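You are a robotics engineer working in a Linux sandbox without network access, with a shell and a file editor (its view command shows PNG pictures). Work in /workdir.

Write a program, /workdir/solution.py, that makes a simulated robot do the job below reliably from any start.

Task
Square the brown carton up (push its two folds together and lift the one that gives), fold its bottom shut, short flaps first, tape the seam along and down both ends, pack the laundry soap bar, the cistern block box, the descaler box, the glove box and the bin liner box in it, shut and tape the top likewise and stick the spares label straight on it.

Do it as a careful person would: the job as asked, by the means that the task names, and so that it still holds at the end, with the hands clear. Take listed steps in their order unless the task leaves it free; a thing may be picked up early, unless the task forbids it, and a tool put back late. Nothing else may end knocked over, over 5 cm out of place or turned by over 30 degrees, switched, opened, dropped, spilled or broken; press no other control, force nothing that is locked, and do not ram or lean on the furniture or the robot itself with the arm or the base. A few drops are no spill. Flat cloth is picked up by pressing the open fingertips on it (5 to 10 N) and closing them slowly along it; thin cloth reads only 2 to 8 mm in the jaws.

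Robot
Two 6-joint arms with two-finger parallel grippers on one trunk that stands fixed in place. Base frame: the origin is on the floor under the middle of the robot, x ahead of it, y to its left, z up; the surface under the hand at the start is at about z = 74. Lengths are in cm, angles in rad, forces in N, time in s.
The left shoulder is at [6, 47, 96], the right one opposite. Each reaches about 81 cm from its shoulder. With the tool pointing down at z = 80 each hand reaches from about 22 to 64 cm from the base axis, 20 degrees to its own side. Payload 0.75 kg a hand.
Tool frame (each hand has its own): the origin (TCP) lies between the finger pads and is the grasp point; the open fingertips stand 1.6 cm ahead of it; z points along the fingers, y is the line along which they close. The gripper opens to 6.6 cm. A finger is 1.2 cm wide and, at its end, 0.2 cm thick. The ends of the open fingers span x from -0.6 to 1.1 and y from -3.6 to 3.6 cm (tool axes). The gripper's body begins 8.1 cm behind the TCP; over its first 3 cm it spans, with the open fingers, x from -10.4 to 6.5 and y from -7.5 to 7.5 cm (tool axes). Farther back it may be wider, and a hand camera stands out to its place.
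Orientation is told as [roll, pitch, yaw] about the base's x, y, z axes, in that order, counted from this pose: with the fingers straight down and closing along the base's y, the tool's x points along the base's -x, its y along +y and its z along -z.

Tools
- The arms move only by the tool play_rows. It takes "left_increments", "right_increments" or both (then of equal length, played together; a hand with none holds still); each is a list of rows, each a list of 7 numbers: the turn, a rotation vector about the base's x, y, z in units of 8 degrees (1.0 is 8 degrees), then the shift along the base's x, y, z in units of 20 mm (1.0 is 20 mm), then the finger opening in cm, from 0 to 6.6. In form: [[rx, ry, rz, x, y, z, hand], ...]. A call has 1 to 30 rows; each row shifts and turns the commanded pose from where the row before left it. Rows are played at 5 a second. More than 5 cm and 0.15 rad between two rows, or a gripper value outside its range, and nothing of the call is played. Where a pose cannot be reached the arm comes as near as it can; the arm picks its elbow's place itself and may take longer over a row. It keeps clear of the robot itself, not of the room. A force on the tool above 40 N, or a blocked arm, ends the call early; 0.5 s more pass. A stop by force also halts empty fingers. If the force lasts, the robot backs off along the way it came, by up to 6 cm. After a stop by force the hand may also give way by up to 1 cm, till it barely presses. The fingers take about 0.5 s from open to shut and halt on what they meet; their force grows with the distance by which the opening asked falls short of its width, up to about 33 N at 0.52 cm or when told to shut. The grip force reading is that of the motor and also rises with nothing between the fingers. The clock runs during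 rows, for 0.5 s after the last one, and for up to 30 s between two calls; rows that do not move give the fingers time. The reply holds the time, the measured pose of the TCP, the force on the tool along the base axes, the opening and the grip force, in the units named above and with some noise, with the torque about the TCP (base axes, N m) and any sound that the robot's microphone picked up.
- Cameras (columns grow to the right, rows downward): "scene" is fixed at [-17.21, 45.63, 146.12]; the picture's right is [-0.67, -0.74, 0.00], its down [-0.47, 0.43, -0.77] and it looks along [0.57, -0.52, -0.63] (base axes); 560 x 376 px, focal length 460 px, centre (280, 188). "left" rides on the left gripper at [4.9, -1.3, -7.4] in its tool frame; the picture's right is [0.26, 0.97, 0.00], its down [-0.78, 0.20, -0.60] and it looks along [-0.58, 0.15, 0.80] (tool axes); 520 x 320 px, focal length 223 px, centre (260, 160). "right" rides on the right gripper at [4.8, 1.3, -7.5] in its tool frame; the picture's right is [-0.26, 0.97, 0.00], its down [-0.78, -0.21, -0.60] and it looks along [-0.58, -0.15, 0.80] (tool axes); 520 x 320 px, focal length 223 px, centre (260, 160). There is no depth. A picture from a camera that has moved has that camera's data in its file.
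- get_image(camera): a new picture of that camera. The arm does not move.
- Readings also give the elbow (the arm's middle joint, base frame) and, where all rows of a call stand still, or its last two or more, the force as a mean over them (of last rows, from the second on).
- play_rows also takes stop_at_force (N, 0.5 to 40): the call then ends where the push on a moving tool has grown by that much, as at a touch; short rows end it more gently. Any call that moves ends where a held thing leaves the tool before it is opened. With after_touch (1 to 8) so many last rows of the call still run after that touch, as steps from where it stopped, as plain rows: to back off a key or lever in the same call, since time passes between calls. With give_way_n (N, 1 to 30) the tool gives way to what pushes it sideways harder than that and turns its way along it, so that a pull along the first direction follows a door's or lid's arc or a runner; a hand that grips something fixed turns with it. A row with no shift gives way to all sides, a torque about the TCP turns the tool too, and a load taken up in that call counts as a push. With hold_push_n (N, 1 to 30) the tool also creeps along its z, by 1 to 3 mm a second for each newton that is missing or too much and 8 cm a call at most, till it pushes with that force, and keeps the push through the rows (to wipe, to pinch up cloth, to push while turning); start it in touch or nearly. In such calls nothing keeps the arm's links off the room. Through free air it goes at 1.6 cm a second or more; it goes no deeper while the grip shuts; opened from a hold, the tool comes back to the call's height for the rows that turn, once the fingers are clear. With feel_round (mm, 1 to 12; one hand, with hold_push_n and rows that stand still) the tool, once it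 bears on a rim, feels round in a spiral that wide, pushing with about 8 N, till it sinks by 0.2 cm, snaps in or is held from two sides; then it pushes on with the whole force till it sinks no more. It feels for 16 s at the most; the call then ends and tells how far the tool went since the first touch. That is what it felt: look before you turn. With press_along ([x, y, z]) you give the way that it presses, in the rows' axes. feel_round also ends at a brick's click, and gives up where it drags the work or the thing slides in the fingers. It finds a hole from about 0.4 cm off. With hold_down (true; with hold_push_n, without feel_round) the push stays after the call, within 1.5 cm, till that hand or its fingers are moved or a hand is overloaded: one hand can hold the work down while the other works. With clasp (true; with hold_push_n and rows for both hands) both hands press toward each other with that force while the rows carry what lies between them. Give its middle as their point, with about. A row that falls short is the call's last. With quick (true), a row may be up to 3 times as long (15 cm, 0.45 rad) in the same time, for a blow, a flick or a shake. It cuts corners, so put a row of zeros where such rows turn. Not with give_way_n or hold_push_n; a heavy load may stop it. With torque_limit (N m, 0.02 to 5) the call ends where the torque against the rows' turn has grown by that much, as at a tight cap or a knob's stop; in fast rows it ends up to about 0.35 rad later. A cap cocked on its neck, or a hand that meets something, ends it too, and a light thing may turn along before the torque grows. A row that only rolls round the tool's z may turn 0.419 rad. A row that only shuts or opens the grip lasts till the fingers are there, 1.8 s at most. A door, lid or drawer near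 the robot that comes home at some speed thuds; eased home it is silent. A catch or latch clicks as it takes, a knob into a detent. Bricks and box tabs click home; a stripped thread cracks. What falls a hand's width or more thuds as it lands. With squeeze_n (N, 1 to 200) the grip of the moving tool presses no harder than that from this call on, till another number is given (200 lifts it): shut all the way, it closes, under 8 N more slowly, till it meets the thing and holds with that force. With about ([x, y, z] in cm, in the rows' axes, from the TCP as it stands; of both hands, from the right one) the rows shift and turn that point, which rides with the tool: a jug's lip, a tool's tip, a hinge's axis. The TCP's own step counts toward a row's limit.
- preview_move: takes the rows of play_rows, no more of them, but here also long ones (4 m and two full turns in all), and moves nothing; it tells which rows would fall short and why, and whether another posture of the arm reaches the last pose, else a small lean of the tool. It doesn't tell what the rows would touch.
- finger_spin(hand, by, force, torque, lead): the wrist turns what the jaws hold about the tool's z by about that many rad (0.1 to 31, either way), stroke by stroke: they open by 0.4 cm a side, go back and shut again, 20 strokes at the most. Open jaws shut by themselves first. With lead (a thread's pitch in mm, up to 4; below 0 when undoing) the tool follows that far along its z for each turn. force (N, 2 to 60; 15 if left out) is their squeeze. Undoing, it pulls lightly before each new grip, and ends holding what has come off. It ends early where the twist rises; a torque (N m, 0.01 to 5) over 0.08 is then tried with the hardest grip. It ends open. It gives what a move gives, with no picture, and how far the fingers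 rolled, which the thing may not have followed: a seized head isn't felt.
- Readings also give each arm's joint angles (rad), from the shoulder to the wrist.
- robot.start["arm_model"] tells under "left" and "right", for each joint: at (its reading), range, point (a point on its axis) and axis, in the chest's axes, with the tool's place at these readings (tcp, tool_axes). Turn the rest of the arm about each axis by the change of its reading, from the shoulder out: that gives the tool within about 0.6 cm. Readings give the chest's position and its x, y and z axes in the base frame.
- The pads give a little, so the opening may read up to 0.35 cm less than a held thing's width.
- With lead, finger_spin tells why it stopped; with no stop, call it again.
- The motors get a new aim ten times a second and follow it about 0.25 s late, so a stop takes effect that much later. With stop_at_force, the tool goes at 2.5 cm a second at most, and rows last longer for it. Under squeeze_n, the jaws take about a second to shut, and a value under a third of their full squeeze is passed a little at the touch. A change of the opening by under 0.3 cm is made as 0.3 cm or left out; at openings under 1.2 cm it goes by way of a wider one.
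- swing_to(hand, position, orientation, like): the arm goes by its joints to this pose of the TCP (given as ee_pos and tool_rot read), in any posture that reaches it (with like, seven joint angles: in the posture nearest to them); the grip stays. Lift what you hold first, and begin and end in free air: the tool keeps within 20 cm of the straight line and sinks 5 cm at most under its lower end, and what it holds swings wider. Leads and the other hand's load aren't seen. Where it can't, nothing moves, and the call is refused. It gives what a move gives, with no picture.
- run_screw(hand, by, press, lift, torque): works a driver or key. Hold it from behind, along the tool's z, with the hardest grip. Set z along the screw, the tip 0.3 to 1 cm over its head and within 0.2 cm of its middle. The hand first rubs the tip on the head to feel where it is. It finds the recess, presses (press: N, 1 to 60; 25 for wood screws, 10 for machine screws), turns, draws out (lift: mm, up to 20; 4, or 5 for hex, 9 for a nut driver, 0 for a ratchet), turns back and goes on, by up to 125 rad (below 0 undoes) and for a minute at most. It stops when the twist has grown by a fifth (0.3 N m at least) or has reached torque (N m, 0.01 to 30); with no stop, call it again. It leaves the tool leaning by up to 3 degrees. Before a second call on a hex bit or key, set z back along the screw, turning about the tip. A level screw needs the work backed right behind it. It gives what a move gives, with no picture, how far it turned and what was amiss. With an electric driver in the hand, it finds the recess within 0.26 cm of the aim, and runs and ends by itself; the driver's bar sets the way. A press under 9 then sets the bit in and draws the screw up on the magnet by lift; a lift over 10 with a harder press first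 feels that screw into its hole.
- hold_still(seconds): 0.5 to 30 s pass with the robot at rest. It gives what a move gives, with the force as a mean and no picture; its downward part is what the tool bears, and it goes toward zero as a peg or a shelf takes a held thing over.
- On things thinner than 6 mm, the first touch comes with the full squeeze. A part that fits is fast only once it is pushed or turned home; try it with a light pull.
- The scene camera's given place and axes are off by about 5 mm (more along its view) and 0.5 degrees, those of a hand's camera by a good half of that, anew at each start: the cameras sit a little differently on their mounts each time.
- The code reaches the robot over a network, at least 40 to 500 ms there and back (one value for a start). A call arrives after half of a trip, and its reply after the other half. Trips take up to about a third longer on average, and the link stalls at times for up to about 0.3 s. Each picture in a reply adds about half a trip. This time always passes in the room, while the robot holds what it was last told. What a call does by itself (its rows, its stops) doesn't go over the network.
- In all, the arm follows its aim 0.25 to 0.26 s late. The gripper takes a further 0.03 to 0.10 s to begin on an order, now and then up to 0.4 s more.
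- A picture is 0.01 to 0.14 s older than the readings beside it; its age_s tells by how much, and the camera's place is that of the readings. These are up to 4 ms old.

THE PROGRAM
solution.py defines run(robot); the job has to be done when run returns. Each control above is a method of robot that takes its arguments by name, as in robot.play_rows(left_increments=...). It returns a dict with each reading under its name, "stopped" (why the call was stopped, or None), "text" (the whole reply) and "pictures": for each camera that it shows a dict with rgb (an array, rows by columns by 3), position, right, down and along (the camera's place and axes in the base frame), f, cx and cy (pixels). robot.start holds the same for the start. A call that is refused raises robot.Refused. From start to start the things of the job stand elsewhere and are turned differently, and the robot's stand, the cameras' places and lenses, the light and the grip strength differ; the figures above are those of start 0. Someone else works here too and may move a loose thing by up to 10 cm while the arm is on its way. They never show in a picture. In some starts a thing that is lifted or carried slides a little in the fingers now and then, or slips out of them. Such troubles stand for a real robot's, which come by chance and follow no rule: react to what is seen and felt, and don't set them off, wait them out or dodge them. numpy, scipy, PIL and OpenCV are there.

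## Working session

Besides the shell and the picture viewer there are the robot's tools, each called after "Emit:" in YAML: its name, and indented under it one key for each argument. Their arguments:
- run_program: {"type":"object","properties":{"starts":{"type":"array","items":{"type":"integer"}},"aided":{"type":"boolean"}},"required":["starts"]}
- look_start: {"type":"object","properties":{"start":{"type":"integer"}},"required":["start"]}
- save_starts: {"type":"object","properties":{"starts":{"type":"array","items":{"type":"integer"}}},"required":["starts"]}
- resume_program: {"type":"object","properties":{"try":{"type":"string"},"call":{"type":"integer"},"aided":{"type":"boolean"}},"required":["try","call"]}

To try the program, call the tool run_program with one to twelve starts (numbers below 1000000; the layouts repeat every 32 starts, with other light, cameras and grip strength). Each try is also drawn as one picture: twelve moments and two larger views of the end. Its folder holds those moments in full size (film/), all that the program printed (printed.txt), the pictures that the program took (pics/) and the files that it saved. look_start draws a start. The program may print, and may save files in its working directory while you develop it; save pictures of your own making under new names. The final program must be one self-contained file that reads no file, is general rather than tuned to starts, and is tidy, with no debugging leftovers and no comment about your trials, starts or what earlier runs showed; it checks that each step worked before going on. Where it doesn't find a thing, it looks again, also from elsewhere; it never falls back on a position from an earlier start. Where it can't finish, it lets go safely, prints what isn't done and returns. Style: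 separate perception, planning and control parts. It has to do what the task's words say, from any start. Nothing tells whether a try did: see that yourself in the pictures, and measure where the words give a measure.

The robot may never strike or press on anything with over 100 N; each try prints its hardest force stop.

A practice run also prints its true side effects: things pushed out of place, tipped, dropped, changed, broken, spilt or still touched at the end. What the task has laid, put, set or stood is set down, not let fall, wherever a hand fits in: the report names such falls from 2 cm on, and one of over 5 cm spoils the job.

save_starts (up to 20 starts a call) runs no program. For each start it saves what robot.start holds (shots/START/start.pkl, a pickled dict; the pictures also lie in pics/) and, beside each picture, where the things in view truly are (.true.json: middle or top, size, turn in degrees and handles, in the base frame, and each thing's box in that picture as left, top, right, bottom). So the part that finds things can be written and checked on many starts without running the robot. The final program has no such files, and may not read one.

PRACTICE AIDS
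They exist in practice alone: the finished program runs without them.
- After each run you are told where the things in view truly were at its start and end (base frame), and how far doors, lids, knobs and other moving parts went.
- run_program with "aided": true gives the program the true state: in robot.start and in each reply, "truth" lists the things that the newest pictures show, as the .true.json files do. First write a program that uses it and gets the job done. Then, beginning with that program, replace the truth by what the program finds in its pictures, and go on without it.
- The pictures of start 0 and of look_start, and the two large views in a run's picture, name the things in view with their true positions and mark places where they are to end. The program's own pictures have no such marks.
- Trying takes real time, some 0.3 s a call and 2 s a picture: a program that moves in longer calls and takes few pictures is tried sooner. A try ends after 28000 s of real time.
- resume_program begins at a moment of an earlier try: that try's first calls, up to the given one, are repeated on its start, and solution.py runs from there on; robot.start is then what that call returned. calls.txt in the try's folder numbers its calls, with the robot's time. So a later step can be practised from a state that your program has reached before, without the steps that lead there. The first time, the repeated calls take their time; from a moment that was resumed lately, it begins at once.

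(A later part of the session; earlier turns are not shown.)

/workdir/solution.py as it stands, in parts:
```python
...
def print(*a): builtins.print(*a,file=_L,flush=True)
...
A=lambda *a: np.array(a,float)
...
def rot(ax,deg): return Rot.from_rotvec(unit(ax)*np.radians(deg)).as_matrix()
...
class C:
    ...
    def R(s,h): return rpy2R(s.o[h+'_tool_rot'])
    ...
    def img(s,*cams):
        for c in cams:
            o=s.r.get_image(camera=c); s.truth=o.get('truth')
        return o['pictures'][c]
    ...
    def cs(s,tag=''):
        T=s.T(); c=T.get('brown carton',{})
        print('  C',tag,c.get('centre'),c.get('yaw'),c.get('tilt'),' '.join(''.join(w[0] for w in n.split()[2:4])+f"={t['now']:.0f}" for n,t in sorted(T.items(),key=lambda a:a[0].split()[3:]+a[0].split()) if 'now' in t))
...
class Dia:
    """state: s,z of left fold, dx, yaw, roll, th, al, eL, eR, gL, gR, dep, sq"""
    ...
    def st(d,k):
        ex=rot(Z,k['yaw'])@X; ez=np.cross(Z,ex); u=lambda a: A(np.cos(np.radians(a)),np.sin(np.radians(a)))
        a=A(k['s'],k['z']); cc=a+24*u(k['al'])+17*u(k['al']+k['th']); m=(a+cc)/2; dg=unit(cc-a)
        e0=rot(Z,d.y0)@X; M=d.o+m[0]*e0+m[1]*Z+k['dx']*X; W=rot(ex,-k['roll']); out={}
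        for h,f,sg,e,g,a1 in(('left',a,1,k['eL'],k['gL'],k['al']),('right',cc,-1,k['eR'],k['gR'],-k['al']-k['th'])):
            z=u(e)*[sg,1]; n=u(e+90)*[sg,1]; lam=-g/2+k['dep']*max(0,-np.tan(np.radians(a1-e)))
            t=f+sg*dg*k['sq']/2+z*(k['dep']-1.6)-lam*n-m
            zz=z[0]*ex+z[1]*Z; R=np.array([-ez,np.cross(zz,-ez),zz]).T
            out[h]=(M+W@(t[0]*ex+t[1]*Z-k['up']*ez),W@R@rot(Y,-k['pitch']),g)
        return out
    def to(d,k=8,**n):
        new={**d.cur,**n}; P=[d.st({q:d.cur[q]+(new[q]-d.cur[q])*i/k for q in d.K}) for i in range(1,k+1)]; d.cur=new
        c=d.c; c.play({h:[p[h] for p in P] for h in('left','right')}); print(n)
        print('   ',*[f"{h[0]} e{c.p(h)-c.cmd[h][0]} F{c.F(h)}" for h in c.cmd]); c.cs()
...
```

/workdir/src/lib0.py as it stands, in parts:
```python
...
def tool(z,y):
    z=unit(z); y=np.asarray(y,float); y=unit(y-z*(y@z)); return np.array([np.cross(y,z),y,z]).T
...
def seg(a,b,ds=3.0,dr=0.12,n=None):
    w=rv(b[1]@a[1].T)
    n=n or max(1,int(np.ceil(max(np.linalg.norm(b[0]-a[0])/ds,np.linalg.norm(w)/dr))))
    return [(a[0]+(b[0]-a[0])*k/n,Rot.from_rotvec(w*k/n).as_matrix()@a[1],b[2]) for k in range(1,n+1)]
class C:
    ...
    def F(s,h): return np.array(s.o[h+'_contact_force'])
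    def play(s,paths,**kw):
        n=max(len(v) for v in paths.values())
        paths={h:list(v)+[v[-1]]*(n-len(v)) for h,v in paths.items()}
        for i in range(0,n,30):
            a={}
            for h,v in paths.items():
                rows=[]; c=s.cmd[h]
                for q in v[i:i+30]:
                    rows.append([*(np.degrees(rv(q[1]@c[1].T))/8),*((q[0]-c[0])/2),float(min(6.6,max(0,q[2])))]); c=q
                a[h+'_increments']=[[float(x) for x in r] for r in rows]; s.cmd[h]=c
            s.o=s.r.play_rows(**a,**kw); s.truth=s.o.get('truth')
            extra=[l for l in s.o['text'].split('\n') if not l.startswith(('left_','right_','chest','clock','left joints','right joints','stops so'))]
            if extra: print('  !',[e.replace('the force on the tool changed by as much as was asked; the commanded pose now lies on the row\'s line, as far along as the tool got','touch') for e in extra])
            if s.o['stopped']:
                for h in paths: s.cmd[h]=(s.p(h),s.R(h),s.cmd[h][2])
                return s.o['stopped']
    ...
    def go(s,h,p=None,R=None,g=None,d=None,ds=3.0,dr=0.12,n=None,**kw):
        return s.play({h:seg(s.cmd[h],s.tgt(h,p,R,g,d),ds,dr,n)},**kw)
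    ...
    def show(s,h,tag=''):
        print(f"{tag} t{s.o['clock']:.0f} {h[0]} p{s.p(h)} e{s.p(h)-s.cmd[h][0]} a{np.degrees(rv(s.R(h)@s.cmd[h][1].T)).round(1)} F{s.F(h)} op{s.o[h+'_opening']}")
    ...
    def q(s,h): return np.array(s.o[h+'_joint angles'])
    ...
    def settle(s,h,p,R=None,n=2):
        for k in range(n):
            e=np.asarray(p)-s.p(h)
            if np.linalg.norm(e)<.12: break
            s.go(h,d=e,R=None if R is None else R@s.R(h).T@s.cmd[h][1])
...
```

View /workdir/v/a.png

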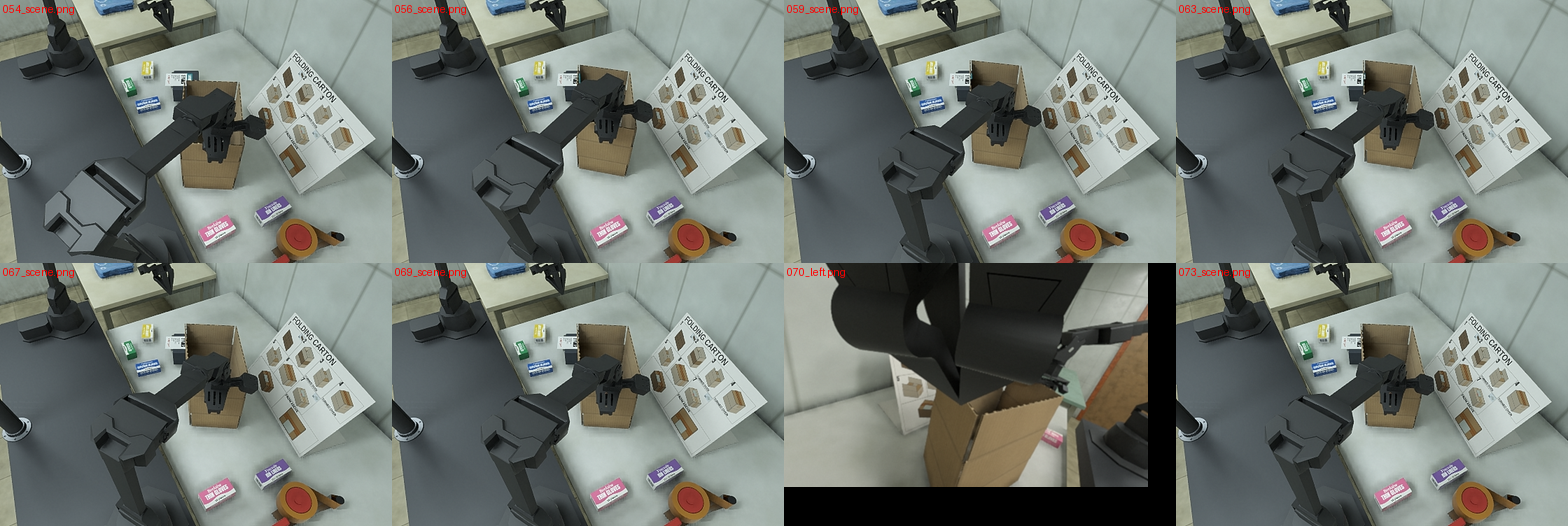

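```bash
cd /workdir; dev/b <<'E'
def run(robot):
    c=C(robot); h='right'; l='left'
    ez=rot(Z,-81)@Y; d=Dia(c,A(38.3,-12.6,74)-1*ez,-81)
    d.cur.update(th=90,al=-35,z=20,s=-8,eL=0,eR=-10,dep=1.5,sq=1.5,yaw=-90,gL=3,gR=3); c.cmd=d.st(d.cur)
    d.to(roll=45,z=22,eL=10,pitch=15); d.to(roll=90,z=20,pitch=35,s=-17,dx=2.5,yaw=-70,k=14); c.img('scene'); print(c.R(l))
    d.to(z=16,yaw=-55); c.img('scene')
    d.to(th=132,al=-44,z=15.5,s=-11,eL=20,eR=-20,dep=.9,gL=4,gR=4,sq=1);c.img('scene')
    d.to(th=90,al=-35,s=-17,z=14.5,eL=10,eR=-10,dep=2,sq=0)
    d.to(sq=-6,gL=6,gR=6); c.img('scene','left','right'); c.cs()
    d.to(z=35); c.img('scene','left','right'); c.cs()
E
sed -i "s/rot(Y,-k\['pitch'\])/rot(Y,-k['pitch'])/" solution.py
```

```text
(no output)
```

Emit:
resume_program:
  try: "014_start10"
  call: 26
  aided: true

```text
start 10: the program ran to its end; ended at 46 s after 16 calls; force stops 0; side effects: none; picture: runs/017_start10/film.png
truly, at the start (base frame, cm): brown carton middle [38.3, -12.6, 74.2], turned -81.0 degrees; laundry soap bar middle [36.8, 33.6, 75.7], turned 66.0 degrees; brown carton inside top [33.6, -13.3, 82.8], turned -81.0 degrees; cistern block box middle [28.8, 13.2, 75.5], turned -10.0 degrees; descaler box middle [25.2, 26.7, 75.8], turned -92.0 degrees; glove box middle [28.2, -46.0, 75.9], turned 1.0 degrees; bin liner box middle [47.2, -48.7, 76.0], turned 1.0 degrees; spares label middle [44.1, 13.5, 81.5], turned -108.0 degrees; brown carton back bottom flap middle [31.3, -30.8, 75.2], turned to 0.0 degrees (shut 90.0, open 0.0); brown carton back wall middle [40.9, -29.3, 75.2], turned to 178.0 degrees (shut 90.0, open 0.0); brown carton front bottom flap middle [28.7, -14.0, 74.2], turned to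 0.0 degrees (shut 90.0, open 0.0); brown carton left bottom flap middle [28.6, -10.5, 74.9], turned to 0.0 degrees (shut 90.0, open 0.0); brown carton left wall middle [37.7, -9.1, 74.9], turned to 2.0 degrees (shut 90.0, open 0.0); brown carton back top flap middle [50.4, -27.9, 75.2], turned to 0.0 degrees (shut 90.0, open 0.0); brown carton front top flap middle [47.8, -11.1, 74.2], turned to 0.0 degrees (shut 90.0, open 0.0); brown carton left top flap middle [46.9, -7.7, 74.9], turned to 0.0 degrees (shut 90.0, open 0.0)
truly, at the end (base frame, cm): brown carton middle [31.5, -7.4, 87.9], turned -94.0 degrees; laundry soap bar middle [36.8, 33.6, 75.7], turned 66.0 degrees; brown carton inside top [40.2, -8.0, 92.6], turned -94.0 degrees; cistern block box middle [28.8, 13.2, 75.5], turned -10.0 degrees; descaler box middle [25.2, 26.7, 75.8], turned -92.0 degrees; glove box middle [28.2, -46.0, 75.9], turned 1.0 degrees; bin liner box middle [47.2, -48.8, 76.0], turned 2.0 degrees; spares label middle [44.1, 13.5, 81.5], turned -108.0 degrees; brown carton left bottom flap middle [40.3, 1.1, 97.1], turned to -1.2 degrees (shut 90.0, open 0.0); brown carton right bottom flap middle [38.4, -23.2, 97.1], turned to 0.7 degrees (shut 90.0, open 0.0); brown carton back bottom flap middle [47.1, -14.9, 97.5], turned to -0.1 degrees (shut 90.0, open 0.0); brown carton front bottom flap middle [31.5, -7.4, 97.5], turned to -0.7 degrees (shut 90.0, open 0.0); brown carton left wall middle [40.3, 1.0, 87.9], turned to 67.7 degrees (shut 90.0, open 0.0); brown carton right wall middle [38.4, -23.3, 87.9], turned to 67.7 degrees (shut 90.0, open 0.0); brown carton back wall middle [47.1, -14.9, 87.9], turned to 112.3 degrees (shut 90.0, open 0.0); brown carton left top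 flap middle [40.3, 1.0, 78.7], turned to 0.0 degrees (shut 90.0, open 0.0)
truly, parts that move: brown carton back bottom flap turns from 90 (shut) to 0 (open) degrees: 0 at the start, -0.1 to 0 on the way, -0.1 at the end; brown carton back wall turns from 90 (shut) to 0 (open) degrees: 178 at the start, 71.5 to 178 on the way, 112.3 at the end; brown carton front bottom flap turns from 90 (shut) to 0 (open) degrees: 0 at the start, -0.9 to 0.2 on the way, -0.7 at the end; brown carton left bottom flap turns from 90 (shut) to 0 (open) degrees: 0 at the start, -1.7 to 0 on the way, -1.2 at the end; brown carton left wall turns from 90 (shut) to 0 (open) degrees: 2 at the start, 2 to 108.5 on the way, 67.7 at the end; brown carton back top flap turns from 90 (shut) to 0 (open) degrees: 0 at the start, 0 to 0 on the way, 0 at the end; brown carton front top flap turns from 90 (shut) to 0 (open) degrees: 0 at the start, 0 to 0 on the way, 0 at the end; brown carton left top flap turns from 90 (shut) to 0 (open) degrees: 0 at the start, 0 to 0 on the way, 0 at the end
```

```bash
cd /workdir; dev/l; dev/v 4 0.7
```

```text
/workdir/runs/017_start10 42 45.7 s get_image
{'roll': 45, 'z': 22, 'eL': 10, 'pitch': 15}
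    l e[ 0.79 -0.03 -1.16] F[ 5.3 -5.6 -6. ] r e[ 0.35 -0.48 -0.1 ] F[ 0.2 -1.8 -5. ]
  C  [34.8, -15.9, 90.3] -128.0 67 bb=0 fb=0 lb=0 rb=-0 lt=0 rt=-0 bw=82 lw=98 rw=98
  ! ["left hand out of reach, approached as far as the arm can: row 14 (row 14: the arm can't take that pose from this posture; short by 0.4 cm and 0.052 rad)"]
{'roll': 90, 'z': 20, 'pitch': 35, 's': -17, 'dx': 2.5, 'yaw': -70}
    l e[ 0.74 -0.79 -0.13] F[ 3.8 -5.3 -2.2] r e[ 0.46 -0.78  0.27] F[-8.5 -1.7  0.4]
  C  [31.3, -11.9, 87.9] -105.0 90 bb=0 fb=0 lb=-0 rb=1 lt=0 rt=-0 bw=74 lw=106 rw=106
[[ 0.26 -0.86  0.44]
 [-0.52 -0.51 -0.69]
 [ 0.81 -0.05 -0.58]]
  ! ['left hand out of reach, approached as far as the arm can: row 1 (row 1: joint 4 at its end (1 is at the shoulder); short by 0.6 cm and 0.035 rad)']
{'z': 16, 'yaw': -55}
    l e[3.99 1.02 3.78] F[ 4.2 -6.2 -1.1] r e[-2.38 -2.31  3.75] F[-7.3 -2.1  0.1]
  C  [31.4, -11.9, 87.9] -104.0 90 bb=0 fb=0 lb=-0 rb=1 lt=0 rt=-0 bw=74 lw=106 rw=106
  ! ['left hand out of reach, approached as far as the arm can: row 2 (row 2: joint 4 at its end (1 is at the shoulder); short by 0.7 cm and 0.035 rad)']
{'th': 132, 'al': -44, 'z': 15.5, 's': -11, 'eL': 20, 'eR': -20, 'dep': 0.9, 'gL': 4, 'gR': 4, 'sq': 1}
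    l e[1.01 5.   4.44] F[-3.9  7.3 -1.2] r e[ 0.02 -5.37  4.25] F[-8.2 -2.6 -0.5]
  C  [31.4, -11.7, 88.0] -106.0 90 bb=0 fb=0 lb=-0 rb=1 lt=0 rt=-0 bw=72 lw=108 rw=108
{'th': 90, 'al': -35, 's': -17, 'z': 14.5, 'eL': 10, 'eR': -10, 'dep': 2, 'sq': 0}
    l e[1.27 4.35 5.09] F[ 2.6 -6.9  1.7] r e[-0.24 -4.66  4.29] F[3.2 0.7 2. ]
  C  [31.9, -8.2, 88.7] -91.0 88 bb=0 fb=-1 lb=-2 rb=1 lt=0 rt=-0 bw=108 lw=72 rw=72
{'sq': -6, 'gL': 6, 'gR': 6}
    l e[1.18 4.61 4.52] F[ 5.2 -6.1 -2.7] r e[-0.28 -4.64  4.17] F[-2.8  0.1  1.8]
  C  [31.5, -7.4, 87.9] -94.0 90 bb=-0 fb=-1 lb=-1 rb=1 lt=0 rt=-0 bw=112 lw=68 rw=68
  C  [31.5, -7.4, 87.9] -94.0 90 bb=-0 fb=-1 lb=-1 rb=1 lt=0 bw=112 lw=68 rw=68
{'z': 35}
    l e[1.38 4.58 3.75] F[ 1.1 -0.8 -4.3] r e[ 0.14 -4.61  4.07] F[-11.8  -1.   -5.2]
  C  [31.5, -7.4, 87.9] -94.0 90 bb=-0 fb=-1 lb=-1 rb=1 lt=0 bw=112 lw=68 rw=68
  C  [31.5, -7.4, 87.9] -94.0 90 bb=-0 fb=-1 lb=-1 rb=1 lt=0 bw=112 lw=68 rw=68
/workdir/runs/017_start10 10
```

View /workdir/v/a.png

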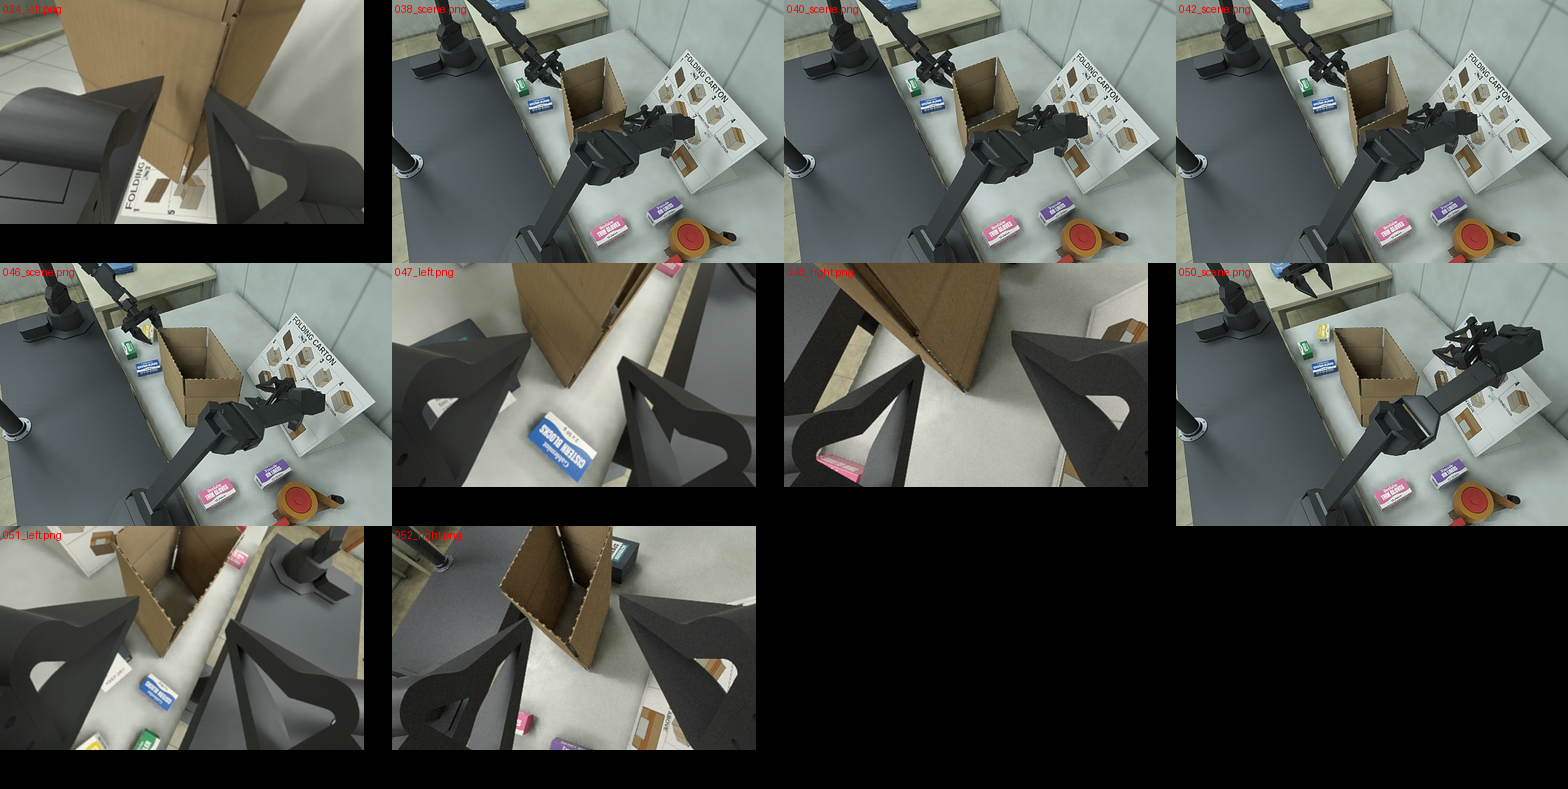

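```bash
cd /workdir; python3 - <<'E'
s=open('src/lib0.py').read()
s=s.replace("""            if s.o['stopped']:
                for h in paths""","""            if 'out of reach' in s.o['text']: raise SystemExit
            if s.o['stopped']:
                for h in paths""")
s+='''
def stand(c):
    T=c.T(); t=T['brown carton']; th=[90+(T[k]['now']-90)*s for k,s in(('brown carton left wall',1),('brown carton right wall',1),('brown carton back wall',-1)) if k in T][0]
    ex=rot(Z,t['yaw'])@X; e2=rot(Z,t['yaw']+th)@X
    return A(*t['centre'][:2],93)+8.4*e2,ex,np.cross(Z,ex)
'''
open('src/lib0.py','w').write(s)
E
dev/b <<'E'
def run(robot):
    c=C(robot); h='right'; l='left'
    ez=rot(Z,-81)@Y; d=Dia(c,A(38.3,-12.6,74)-1*ez,-81)
    d.cur.update(th=90,al=-35,z=20,s=-8,eL=0,eR=-10,dep=1.5,sq=1.5,yaw=-90,gL=3,gR=3); c.cmd=d.st(d.cur)
    d.to(roll=45,z=22,eL=0,pitch=15); d.to(roll=90,z=21,pitch=30,s=-18,dx=1.5,k=14)
    d.to(th=128,al=-44,z=19.5,s=-13,eL=15,eR=-15,dep=.9,gL=4,gR=4,sq=1);c.img('scene')
    d.to(th=90,al=-35,s=-18,z=18,eL=-15,eR=15,dep=1.5,sq=0,yaw=-62,k=12); print(c.q(l),c.q(h))
    d.to(sq=-6,gL=6,gR=6); c.img('scene'); c.cs()
    d.to(z=35,yaw=-75); c.img('scene'); c.cs()
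    O,ex,ey=stand(c)
    def P(a,el,r=6.3):
        a=np.radians(a); o={}
        for k,n in((l,-ex),(h,ex)):
            z=-n*np.cos(np.radians(el))-Z*np.sin(np.radians(el)); y=np.cross(Z,n); R=tool(z,y)
            o[k]=(O+n*(12.2-r*np.sin(a))+Z*(r*np.cos(a)+.4)-1.6*z,R,6.6)
        return o
    def arc(a0,a1,e0,e1):
        p=[P(*s) for s in np.linspace((a0,e0),(a1,e1),int(abs(a1-a0)/7)+2)[1:]]; c.play({k:[q[k] for q in p] for k in(l,h)}); c.cs(a1); print(c.F(l),c.F(h))
    p=P(-25,40); c.play({k:seg(c.cmd[k],(p[k][0]+8*Z,*p[k][1:]),n=12) for k in p}); c.play({k:seg(c.cmd[k],p[k],n=5) for k in p}); c.img('scene','left')
    arc(-25,20,40,40); arc(20,50,40,40); c.img('scene'); arc(50,-10,40,40); arc(-10,90,40,50); c.img('scene','left'); arc(90,0,50,50); c.img('scene')
    arc(0,110,50,55); c.img('scene'); arc(110,0,55,55); c.img('scene','left')
E
```

```text
(no output)
```

Emit:
resume_program:
  try: "014_start10"
  call: 26
  aided: true

```text
start 10: the program ran to its end; ended at 71 s after 27 calls; force stops 0; side effects: sp carton front bottom is still touched; picture: runs/018_start10/film.png
truly, at the start (base frame, cm): brown carton middle [38.3, -12.6, 74.2], turned -81.0 degrees; laundry soap bar middle [36.8, 33.6, 75.7], turned 66.0 degrees; brown carton inside top [33.6, -13.3, 82.8], turned -81.0 degrees; cistern block box middle [28.8, 13.2, 75.5], turned -10.0 degrees; descaler box middle [25.2, 26.7, 75.8], turned -92.0 degrees; glove box middle [28.2, -46.0, 75.9], turned 1.0 degrees; bin liner box middle [47.2, -48.7, 76.0], turned 1.0 degrees; spares label middle [44.1, 13.5, 81.5], turned -108.0 degrees; brown carton back bottom flap middle [31.3, -30.8, 75.2], turned to 0.0 degrees (shut 90.0, open 0.0); brown carton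 back wall middle [40.9, -29.3, 75.2], turned to 178.0 degrees (shut 90.0, open 0.0); brown carton front bottom flap middle [28.7, -14.0, 74.2], turned to 0.0 degrees (shut 90.0, open 0.0); brown carton left bottom flap middle [28.6, -10.5, 74.9], turned to 0.0 degrees (shut 90.0, open 0.0); brown carton left wall middle [37.7, -9.1, 74.9], turned to 2.0 degrees (shut 90.0, open 0.0); brown carton back top flap middle [50.4, -27.9, 75.2], turned to 0.0 degrees (shut 90.0, open 0.0); brown carton front top flap middle [47.8, -11.1, 74.2], turned to 0.0 degrees (shut 90.0, open 0.0); brown carton left top flap middle [46.9, -7.7, 74.9], turned to 0.0 degrees (shut 90.0, open 0.0)
truly, at the end (base frame, cm): brown carton middle [34.9, -11.8, 87.9], turned -70.0 degrees; laundry soap bar middle [36.8, 33.6, 75.7], turned 66.0 degrees; cistern block box middle [28.8, 13.2, 75.5], turned -10.0 degrees; descaler box middle [25.2, 26.7, 75.8], turned -92.0 degrees; glove box middle [28.2, -46.0, 75.9], turned 1.0 degrees; bin liner box middle [47.2, -48.8, 76.0], turned 2.0 degrees; spares label middle [44.1, 13.5, 81.5], turned -108.0 degrees; brown carton left bottom flap middle [39.4, -2.5, 96.6], turned to 29.3 degrees (shut 90.0, open 0.0); brown carton front bottom flap middle [33.7, -12.2, 97.3], turned to -16.8 degrees (shut 90.0, open 0.0); brown carton left wall middle [39.4, -0.4, 87.9], turned to 68.7 degrees (shut 90.0, open 0.0); brown carton right bottom flap middle [47.7, -23.2, 97.1], turned to 0.9 degrees (shut 90.0, open 0.0); brown carton right wall middle [47.7, -23.3, 87.9], turned to 68.7 degrees (shut 90.0, open 0.0); brown carton back bottom flap middle [52.3, -11.9, 97.5], turned to -0.9 degrees (shut 90.0, open 0.0); brown carton left top flap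 middle [39.4, -0.4, 78.7], turned to -0.1 degrees (shut 90.0, open 0.0); brown carton back wall middle [52.2, -11.9, 87.9], turned to 111.3 degrees (shut 90.0, open 0.0); brown carton front top flap middle [34.9, -11.8, 78.3], turned to 0.1 degrees (shut 90.0, open 0.0)
truly, parts that move: brown carton back bottom flap turns from 90 (shut) to 0 (open) degrees: 0 at the start, -1.4 to 0.1 on the way, -0.9 at the end; brown carton back wall turns from 90 (shut) to 0 (open) degrees: 178 at the start, 49.3 to 178 on the way, 111.3 at the end; brown carton front bottom flap turns from 90 (shut) to 0 (open) degrees: 0 at the start, -38.8 to 0.2 on the way, -16.8 at the end; brown carton left bottom flap turns from 90 (shut) to 0 (open) degrees: 0 at the start, -1.6 to 59.1 on the way, 29.3 at the end; brown carton left wall turns from 90 (shut) to 0 (open) degrees: 2 at the start, 2 to 130.7 on the way, 68.7 at the end; brown carton back top flap turns from 90 (shut) to 0 (open) degrees: 0 at the start, 0 to 1.2 on the way, 1.2 at the end; brown carton front top flap turns from 90 (shut) to 0 (open) degrees: 0 at the start, -12.3 to 0.1 on the way, 0.1 at the end; brown carton left top flap turns from 90 (shut) to 0 (open) degrees: 0 at the start, -0.1 to 0 on the way, -0.1 at the end
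```

```bash
cd /workdir; dev/l; dev/v 4 0.7 1:
```

```text
/workdir/runs/018_start10 53 71.3 s get_image
{'roll': 45, 'z': 22, 'eL': 0, 'pitch': 15}
    l e[ 0.84  0.08 -1.41] F[ 4.3 -3.5 -5.7] r e[ 0.29 -0.4  -0.16] F[ 0.3 -1.5 -5.2]
  C  [34.4, -16.2, 89.5] -129.0 69 bb=0 fb=0 lb=0 rb=-0 bt=0 rt=-0 bw=81 lw=99 rw=99
{'roll': 90, 'z': 21, 'pitch': 30, 's': -18, 'dx': 1.5}
    l e[ 0.21 -0.17 -0.98] F[ 0.1 -0.5 -4.7] r e[ 0.43 -0.57  0.32] F[-7.  -0.9  0.6]
  C  [31.4, -5.9, 87.9] -125.0 90 bb=0 fb=0 lb=0 rb=1 lt=0 bw=82 lw=98 rw=98
{'th': 128, 'al': -44, 'z': 19.5, 's': -13, 'eL': 15, 'eR': -15, 'dep': 0.9, 'gL': 4, 'gR': 4, 'sq': 1}
    l e[0.73 0.11 0.69] F[1.3 1.9 1.7] r e[ 0.32 -0.71  0.26] F[-5.1 -3.8  1.3]
  C  [30.3, -9.1, 87.9] -132.0 90 bb=0 fb=0 lb=-0 rb=2 lt=0 bw=49 lw=131 rw=131
{'th': 90, 'al': -35, 's': -18, 'z': 18, 'eL': -15, 'eR': 15, 'dep': 1.5, 'sq': 0, 'yaw': -62}
    l e[ 1.16 -0.11  0.7 ] F[ 7.1 -4.3  1. ] r e[0.08 0.1  0.86] F[-7.9 -2.3  8.5]
  C  [29.1, -8.4, 87.9] -110.0 90 bb=0 fb=-0 lb=-0 rb=1 lt=0 bw=78 lw=102 rw=102
[0.85 0.26 0.   2.06 1.93 0.4  0.94] [0.18 0.43 0.   1.78 1.1  1.31 1.  ]
{'sq': -6, 'gL': 6, 'gR': 6}
    l e[ 0.1  -0.67  0.5 ] F[ 4.3 -5.7 -0.3] r e[ 0.25 -0.16  0.22] F[-5.6  0.3  1.8]
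  C  [28.4, -7.4, 88.6] -104.0 85 bb=0 fb=-0 lb=-2 rb=1 lt=0 bw=96 lw=84 rw=84
  C  [28.4, -7.4, 88.6] -104.0 85 bb=0 fb=-0 lb=-2 rb=1 bt=1 lt=0 bw=96 lw=84 rw=84
{'z': 35, 'yaw': -75}
    l e[ 0.21 -0.5  -0.24] F[-2.7  1.1 -4.1] r e[ 0.6  -0.   -0.79] F[ 1.   1.6 -3.1]
  C  [28.8, -5.4, 87.9] -105.0 90 bb=0 fb=-0 lb=-1 rb=1 lt=-0 rt=-0 bw=100 lw=80 rw=80
  C  [28.8, -5.4, 87.9] -105.0 90 bb=0 fb=-0 lb=-1 rb=1 lt=-0 rt=-0 bw=100 lw=80 rw=80
  C 20 [31.6, -6.8, 87.9] -91.0 90 bb=0 fb=-1 lb=10 rb=7 rt=-0 bw=106 lw=74 rw=74
[-6.7  9.2  1.9] [-4.  -5.2 -0.2]
  C 50 [32.8, -5.4, 87.9] -90.0 90 bb=-1 fb=-9 lb=38 rb=11 rt=-0 bw=105 lw=75 rw=75
[-3.4  8.6  4.1] [-4.2 -9.   1.6]
  C -10 [32.5, -5.3, 87.9] -90.0 90 bb=-1 fb=-2 lb=17 rb=1 lt=-0 bw=104 lw=76 rw=76
[ 9.7 -8.6 -1.7] [ 6.1  3.4 -0.8]
  C 90 [36.3, -6.0, 87.9] -76.0 90 bb=-1 fb=-34 lb=54 rb=7 ft=-1 bw=119 lw=61 rw=61
[-2.2  7.7 17.5] [-7.8 -6.2  5. ]
  C 0 [34.6, -11.3, 87.9] -70.0 90 bb=-1 fb=-14 lb=26 rb=1 lt=-0 bw=110 lw=70 rw=70
[10.  -9.2  0.2] [ 5.3  3.7 -0.7]
  C 110 [36.8, -10.5, 87.7] -68.0 90 bb=-1 fb=-39 lb=59 rb=1 ft=-12 lt=-0 lw=67 rw=67
[ 6.8 -2.4 14.3] [-4.8 -3.3 19.3]
  C 0 [34.9, -11.8, 87.9] -70.0 90 bb=-1 fb=-17 lb=29 rb=1 lt=-0 bw=111 lw=69 rw=69
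[10.2 -9.8  0.4] [ 5.9  5.7 -0.5]
/workdir/runs/018_start10 12
```

View /workdir/v/a.png

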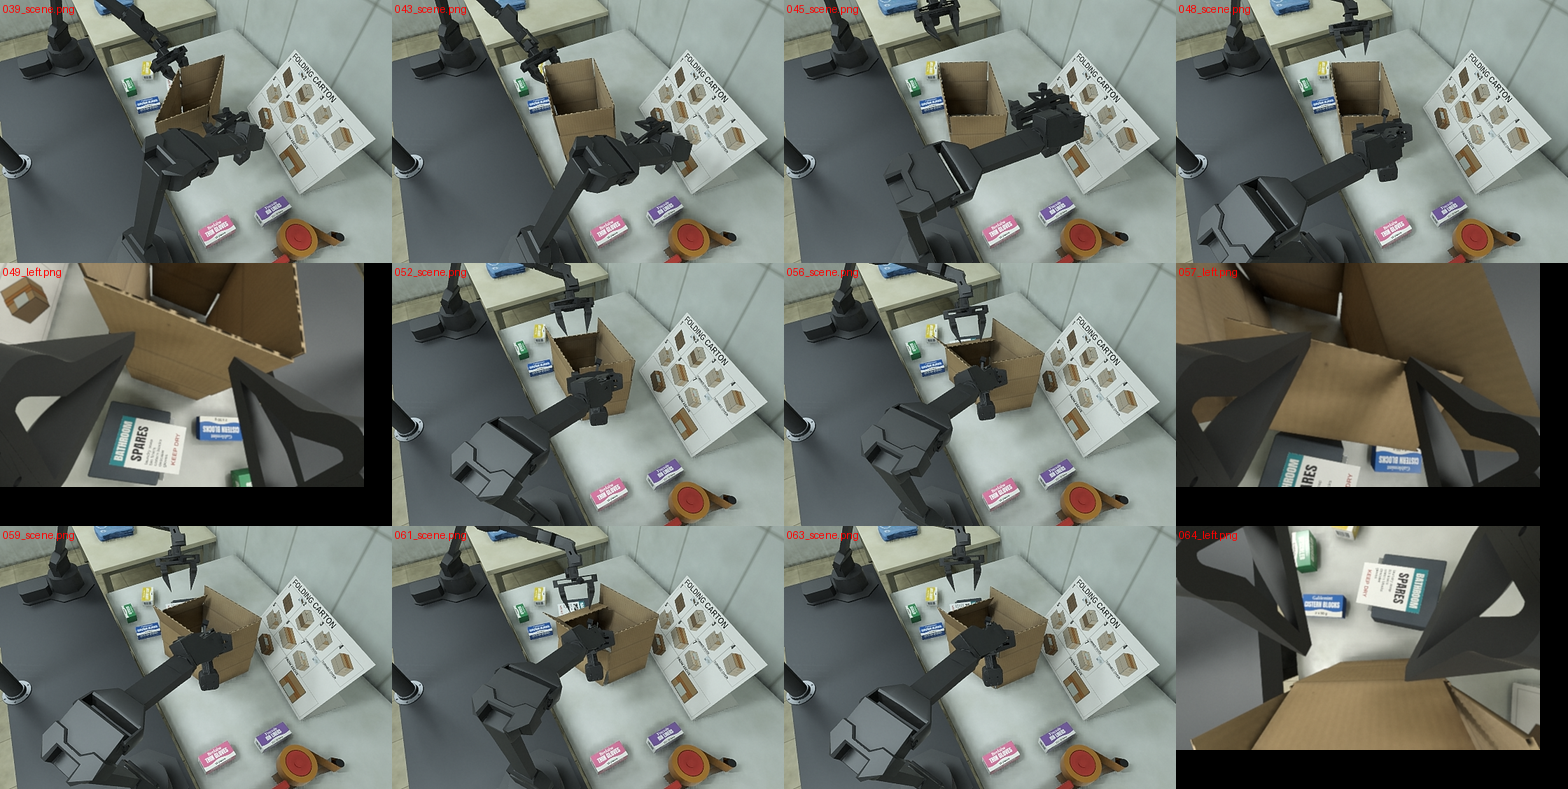

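```bash
cd /workdir; sed -n 32,37p runs/018_start10/calls.txt | tr '\n' ';'; dev/b <<'E'
def run(robot):
    c=C(robot); h='right'; l='left'
    c.img('scene'); O,ex,ey=stand(c); c.cs()
    n=rot(Z,-10)@ex; m=np.cross(Z,n)
    RL=tool(-Z*.9+m*.42,-n); PL=O-12*ex+.5*m+3.0*Z
    RR=lambda t: tool(-Z+m*.18-n*np.tan(np.radians(t)),-n)
    HR=O+12*ex+1.5*m
    def P(a,r,t): R=RR(t); a=np.radians(a); return (HR+(Z*np.cos(a)-n*np.sin(a))*r+.4*(n*np.cos(a)+Z*np.sin(a))-1.6*R[:,2],R,0)
    c.play({l:seg(c.cmd[l],(PL-10*RL[:,2],RL,5),n=16),h:seg(c.cmd[h],(P(-25,6.5,25)[0]+7*Z,RR(25),0),n=16)})
    c.settle(l,PL-10*RL[:,2],RL); c.img('left'); c.go(l,d=10*RL[:,2],ds=1.5); c.go(l,g=0,n=3); c.go(l,d=-.7*Z); c.show(l); c.cs()
    c.go(h,d=-7*Z); c.img('scene')
    cur=A(-25,6.5,25)
    for s in ((10,6.5,25),(25,6.5,25),(45,6.5,25),(65,6.5,25),(80,6.5,25),(95,6,20),(115,5.5,15),(135,4.8,10),(150,4.5,0)):
        c.play({h:[P(*q) for q in np.linspace(cur,s,5)[1:]]}); cur=A(*s); c.show(h); c.cs(s)
        if s[0] in(45,95,135): c.img('scene','right')
    c.go(h,d=14*Z,ds=1); c.img('scene','right'); c.cs('rel'); c.go(h,n=25); c.cs()
E
```

```text
32 43.5 s play_rows;33 43.5 s get_image;34 45.7 s play_rows;35 45.8 s get_image;36 48.7 s play_rows;37 50.3 s play_rows;
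```

Emit:
resume_program:
  try: "018_start10"
  call: 35
  aided: true

```text
start 10: the program ran to its end; ended at 79 s after 29 calls; force stops 0; side effects: sp carton left bottom is still touched; sp carton front bottom is still touched; picture: runs/019_start10/film.png
truly, at the start (base frame, cm): brown carton middle [38.3, -12.6, 74.2], turned -81.0 degrees; laundry soap bar middle [36.8, 33.6, 75.7], turned 66.0 degrees; brown carton inside top [33.6, -13.3, 82.8], turned -81.0 degrees; cistern block box middle [28.8, 13.2, 75.5], turned -10.0 degrees; descaler box middle [25.2, 26.7, 75.8], turned -92.0 degrees; glove box middle [28.2, -46.0, 75.9], turned 1.0 degrees; bin liner box middle [47.2, -48.7, 76.0], turned 1.0 degrees; spares label middle [44.1, 13.5, 81.5], turned -108.0 degrees; brown carton back bottom flap middle [31.3, -30.8, 75.2], turned to 0.0 degrees (shut 90.0, open 0.0); brown carton back wall middle [40.9, -29.3, 75.2], turned to 178.0 degrees (shut 90.0, open 0.0); brown carton front bottom flap middle [28.7, -14.0, 74.2], turned to 0.0 degrees (shut 90.0, open 0.0); brown carton left bottom flap middle [28.6, -10.5, 74.9], turned to 0.0 degrees (shut 90.0, open 0.0); brown carton left wall middle [37.7, -9.1, 74.9], turned to 2.0 degrees (shut 90.0, open 0.0); brown carton back top flap middle [50.4, -27.9, 75.2], turned to 0.0 degrees (shut 90.0, open 0.0); brown carton front top flap middle [47.8, -11.1, 74.2], turned to 0.0 degrees (shut 90.0, open 0.0); brown carton left top flap middle [46.9, -7.7, 74.9], turned to 0.0 degrees (shut 90.0, open 0.0)
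truly, at the end (base frame, cm): brown carton middle [34.6, -4.5, 87.9], turned -83.0 degrees; laundry soap bar middle [36.8, 33.6, 75.7], turned 66.0 degrees; brown carton inside top [43.2, -3.3, 92.6], turned -83.0 degrees; cistern block box middle [28.8, 13.2, 75.5], turned -10.0 degrees; descaler box middle [25.2, 26.7, 75.8], turned -92.0 degrees; glove box middle [28.2, -46.0, 75.9], turned 1.0 degrees; bin liner box middle [47.2, -48.8, 76.0], turned 2.0 degrees; spares label middle [44.1, 13.5, 81.5], turned -108.0 degrees; brown carton left bottom flap middle [40.9, 3.8, 97.1], turned to -1.0 degrees (shut 90.0, open 0.0); brown carton left wall middle [40.9, 3.7, 87.9], turned to 55.0 degrees (shut 90.0, open 0.0); brown carton front bottom flap middle [34.2, -4.5, 97.5], turned to -5.6 degrees (shut 90.0, open 0.0); brown carton right bottom flap middle [43.9, -20.3, 97.1], turned to 2.2 degrees (shut 90.0, open 0.0); brown carton back bottom flap middle [50.2, -12.2, 97.5], turned to -1.4 degrees (shut 90.0, open 0.0); brown carton left top flap middle [40.9, 3.7, 78.7], turned to -0.0 degrees (shut 90.0, open 0.0); brown carton right wall middle [43.8, -20.4, 87.9], turned to 55.0 degrees (shut 90.0, open 0.0); brown carton back wall middle [50.0, -12.3, 87.9], turned to 125.0 degrees (shut 90.0, open 0.0)
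truly, parts that move: brown carton back bottom flap turns from 90 (shut) to 0 (open) degrees: 0 at the start, -3 to 0.1 on the way, -1.4 at the end; brown carton back wall turns from 90 (shut) to 0 (open) degrees: 178 at the start, 49.3 to 178 on the way, 125 at the end; brown carton front bottom flap turns from 90 (shut) to 0 (open) degrees: 0 at the start, -8.9 to 0.2 on the way, -5.6 at the end; brown carton left bottom flap turns from 90 (shut) to 0 (open) degrees: 0 at the start, -2.7 to 0 on the way, -1 at the end; brown carton left wall turns from 90 (shut) to 0 (open) degrees: 2 at the start, 2 to 130.7 on the way, 55 at the end; brown carton back top flap turns from 90 (shut) to 0 (open) degrees: 0 at the start, 0 to 0 on the way, 0 at the end; brown carton front top flap turns from 90 (shut) to 0 (open) degrees: 0 at the start, -3.6 to 1.3 on the way, -1.9 at the end; brown carton left top flap turns from 90 (shut) to 0 (open) degrees: 0 at the start, 0 to 0 on the way, -0 at the end
```

```bash
cd /workdir; dev/l; dev/v 4 0.7 2:
```

```text
/workdir/runs/019_start10 64 78.6 s play_rows
  C  [28.8, -5.4, 87.9] -105.0 90 bb=0 fb=-0 lb=-1 rb=1 lt=-0 rt=-0 bw=100 lw=80 rw=80
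 t56 l p[39.83  2.25 97.19] e[ 0.04 -0.09  1.53] a[ 0.   1.6 -0.8] F[ 2.8 -5.2 13. ] op0.23
  C  [29.6, -5.3, 87.9] -102.0 90 bb=0 fb=-0 lb=-2 rb=1 lt=-0 bw=101 lw=79 rw=79
 t58 r p[ 34.19 -21.38 101.69] e[-0.27 -0.37  0.79] a[-0.  -0.1  1.5] F[-3.5 -3.4 -0.9] op0.0
  C (10, 6.5, 25) [29.7, -5.3, 87.9] -102.0 90 bb=0 fb=-0 lb=-3 rb=1 lt=-0 bw=101 lw=79 rw=79
 t60 r p[ 35.04 -20.26 101.37] e[-0.12 -0.75  0.88] a[-0.3 -0.1  1.7] F[-4.  -6.   0.5] op0.0
  C (25, 6.5, 25) [29.8, -5.4, 87.9] -102.0 90 bb=0 fb=-1 lb=-3 rb=9 lt=-0 bw=102 lw=78 rw=78
 t61 r p[ 35.84 -18.72 100.11] e[-0.13 -0.96  0.8 ] a[-0.4 -0.1  1.4] F[-3.1 -6.8  0. ] op0.0
  C (45, 6.5, 25) [32.6, -5.5, 88.0] -90.0 90 bb=-2 fb=-2 lb=-2 rb=10 lt=-0 bw=114 lw=66 rw=66
 t62 r p[ 36.83 -17.64  98.71] e[ 0.26 -1.15  1.17] a[-0.  -0.4  0.6] F[-3.4 -9.   5.1] op0.0
  C (65, 6.5, 25) [34.2, -4.9, 87.9] -83.0 90 bb=-2 fb=-5 lb=-2 rb=8 lt=-0 bw=123 lw=57 rw=57
 t64 r p[ 37.61 -17.11  97.71] e[ 0.78 -1.18  1.76] a[ 0.7 -1.1  0.1] F[ 0.4 -6.4 11.4] op0.0
  C (80, 6.5, 25) [34.9, -4.3, 87.9] -82.0 90 bb=-3 fb=-8 lb=-1 rb=8 lt=-0 bw=126 lw=54 rw=54
 t65 r p[ 38.   -17.24  97.68] e[ 1.26 -1.14  3.32] a[ 2.8 -2.5 -0.7] F[ -5.7 -16.   18.5] op0.0
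  C (95, 6, 20) [35.0, -4.2, 87.9] -82.0 90 bb=-2 fb=-6 lb=-1 rb=6 lt=-0 bw=126 lw=54 rw=54
 t67 r p[ 38.3  -17.66  97.42] e[ 1.88 -0.9   4.86] a[ 5.  -4.3 -2.1] F[ -4.8 -14.6  30.7] op0.0
  C (115, 5.5, 15) [35.0, -4.2, 87.9] -82.0 90 bb=-2 fb=-7 lb=-1 rb=2 rt=-1 bw=126 lw=54 rw=54
 t68 r p[ 36.3  -17.88  93.9 ] e[0.45 0.09 2.46] a[ 2.7 -1.7  0.8] F[-0.7 -2.7 14.2] op0.0
  C (135, 4.8, 10) [34.8, -4.2, 87.9] -82.0 90 bb=-2 fb=-9 lb=-1 rb=2 ft=-3 rt=-1 bw=126 lw=54 rw=54
 t70 r p[ 36.26 -18.91  94.36] e[ 0.75 -0.21  3.48] a[ 3.8 -2.5  0.3] F[ -6.2 -10.4  23.2] op0.0
  C (150, 4.5, 0) [34.8, -4.2, 87.9] -82.0 90 bb=-2 fb=-6 lb=-1 rb=2 ft=-4 rt=-1 bw=126 lw=54 rw=54
  C rel [34.6, -4.5, 87.9] -83.0 90 bb=-2 fb=-6 lb=-1 rb=2 lt=-0 bw=125 lw=55 rw=55
  C  [34.6, -4.5, 87.9] -83.0 90 bb=-1 fb=-6 lb=-1 rb=2 lt=-0 bw=125 lw=55 rw=55
/workdir/runs/019_start10 10
```

View /workdir/v/a.png

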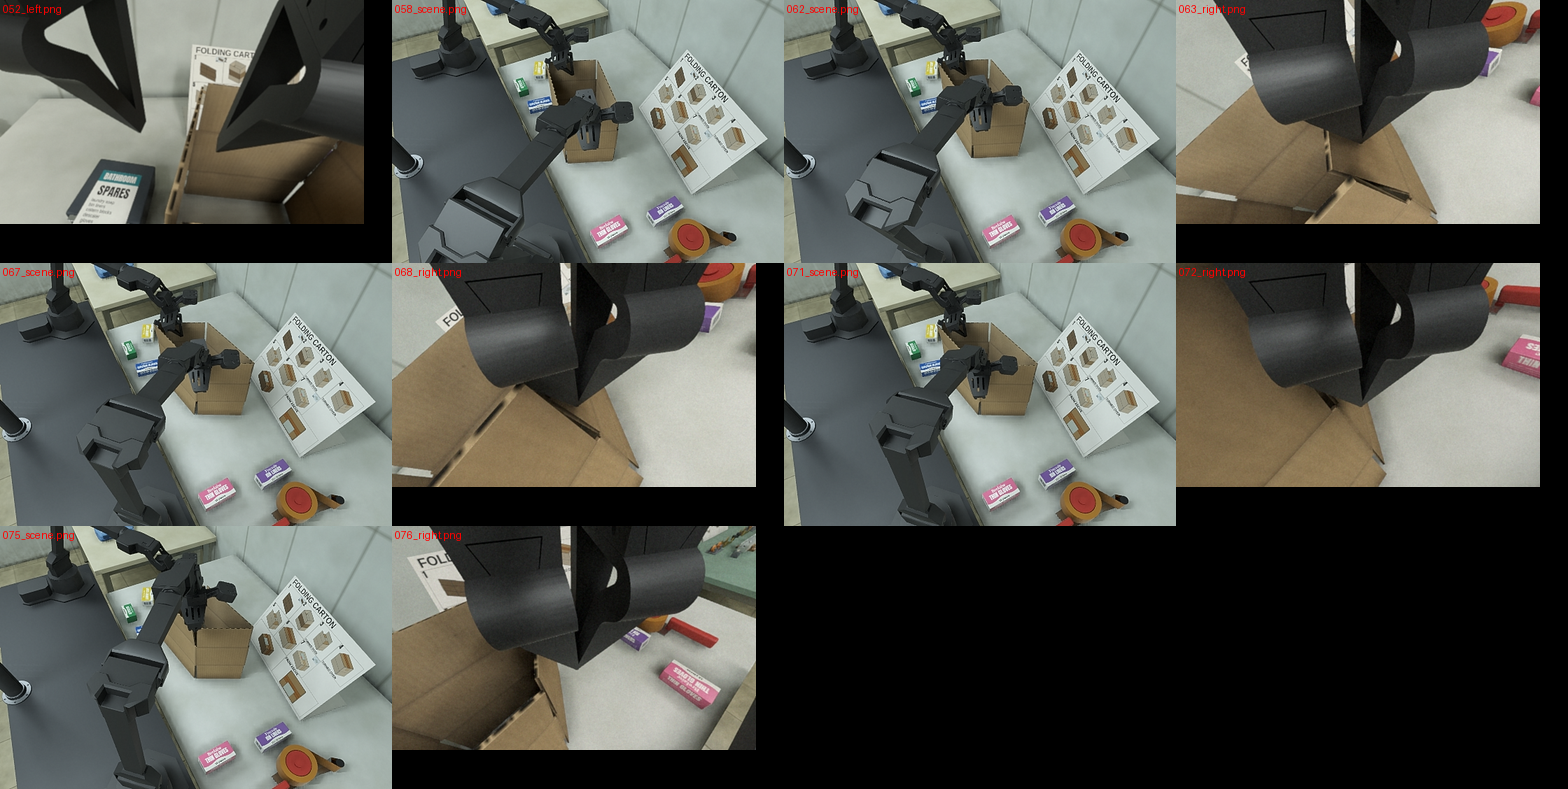

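```bash
cd /workdir; dev/b <<'E'
def run(robot):
    c=C(robot); h='right'; l='left'
    c.img('scene'); O,ex,ey=stand(c); c.cs()
    n0=rot(Z,-5)@ex
    def P(s,z,el):
        o={}
        for k,sg in((l,-1),(h,1)):
            n=n0*sg; zz=-n*np.cos(np.radians(el))-Z*np.sin(np.radians(el)); R=tool(zz,np.cross(Z,n))
            o[k]=(O+sg*ex*12.2-n*s+Z*z-1.6*zz,R,4)
        return o
    cur=A(3.5,14,5); p=P(*cur); c.play({k:seg(c.cmd[k],p[k],n=14) for k in p}); print(c.q(l),c.q(h))
    for s in ((3.5,10.5,5),(4.5,9,5),(6,8,7),(7.5,6.5,12),(8,4.5,18),(7.3,2.3,25),(6.3,0,32),(5.2,-2,44),(4.2,-3.2,55)):
        p=[P(*q) for q in np.linspace(cur,s,5)[1:]]; c.play({k:[q[k] for q in p] for k in(l,h)}); cur=A(*s)
        print('   ',*[f"{k[0]} e{c.p(k)-c.cmd[k][0]} F{c.F(k)}" for k in c.cmd]); c.cs(s)
        if s[1] in(9,4.5,0,-3.2): c.img('scene','right')
    p=P(2,12,45); c.play({k:seg(c.cmd[k],p[k],n=14) for k in p});  c.img('scene','right'); c.cs('rel'); c.go(h,n=25); c.cs()
E
```

```text
(no output)
```

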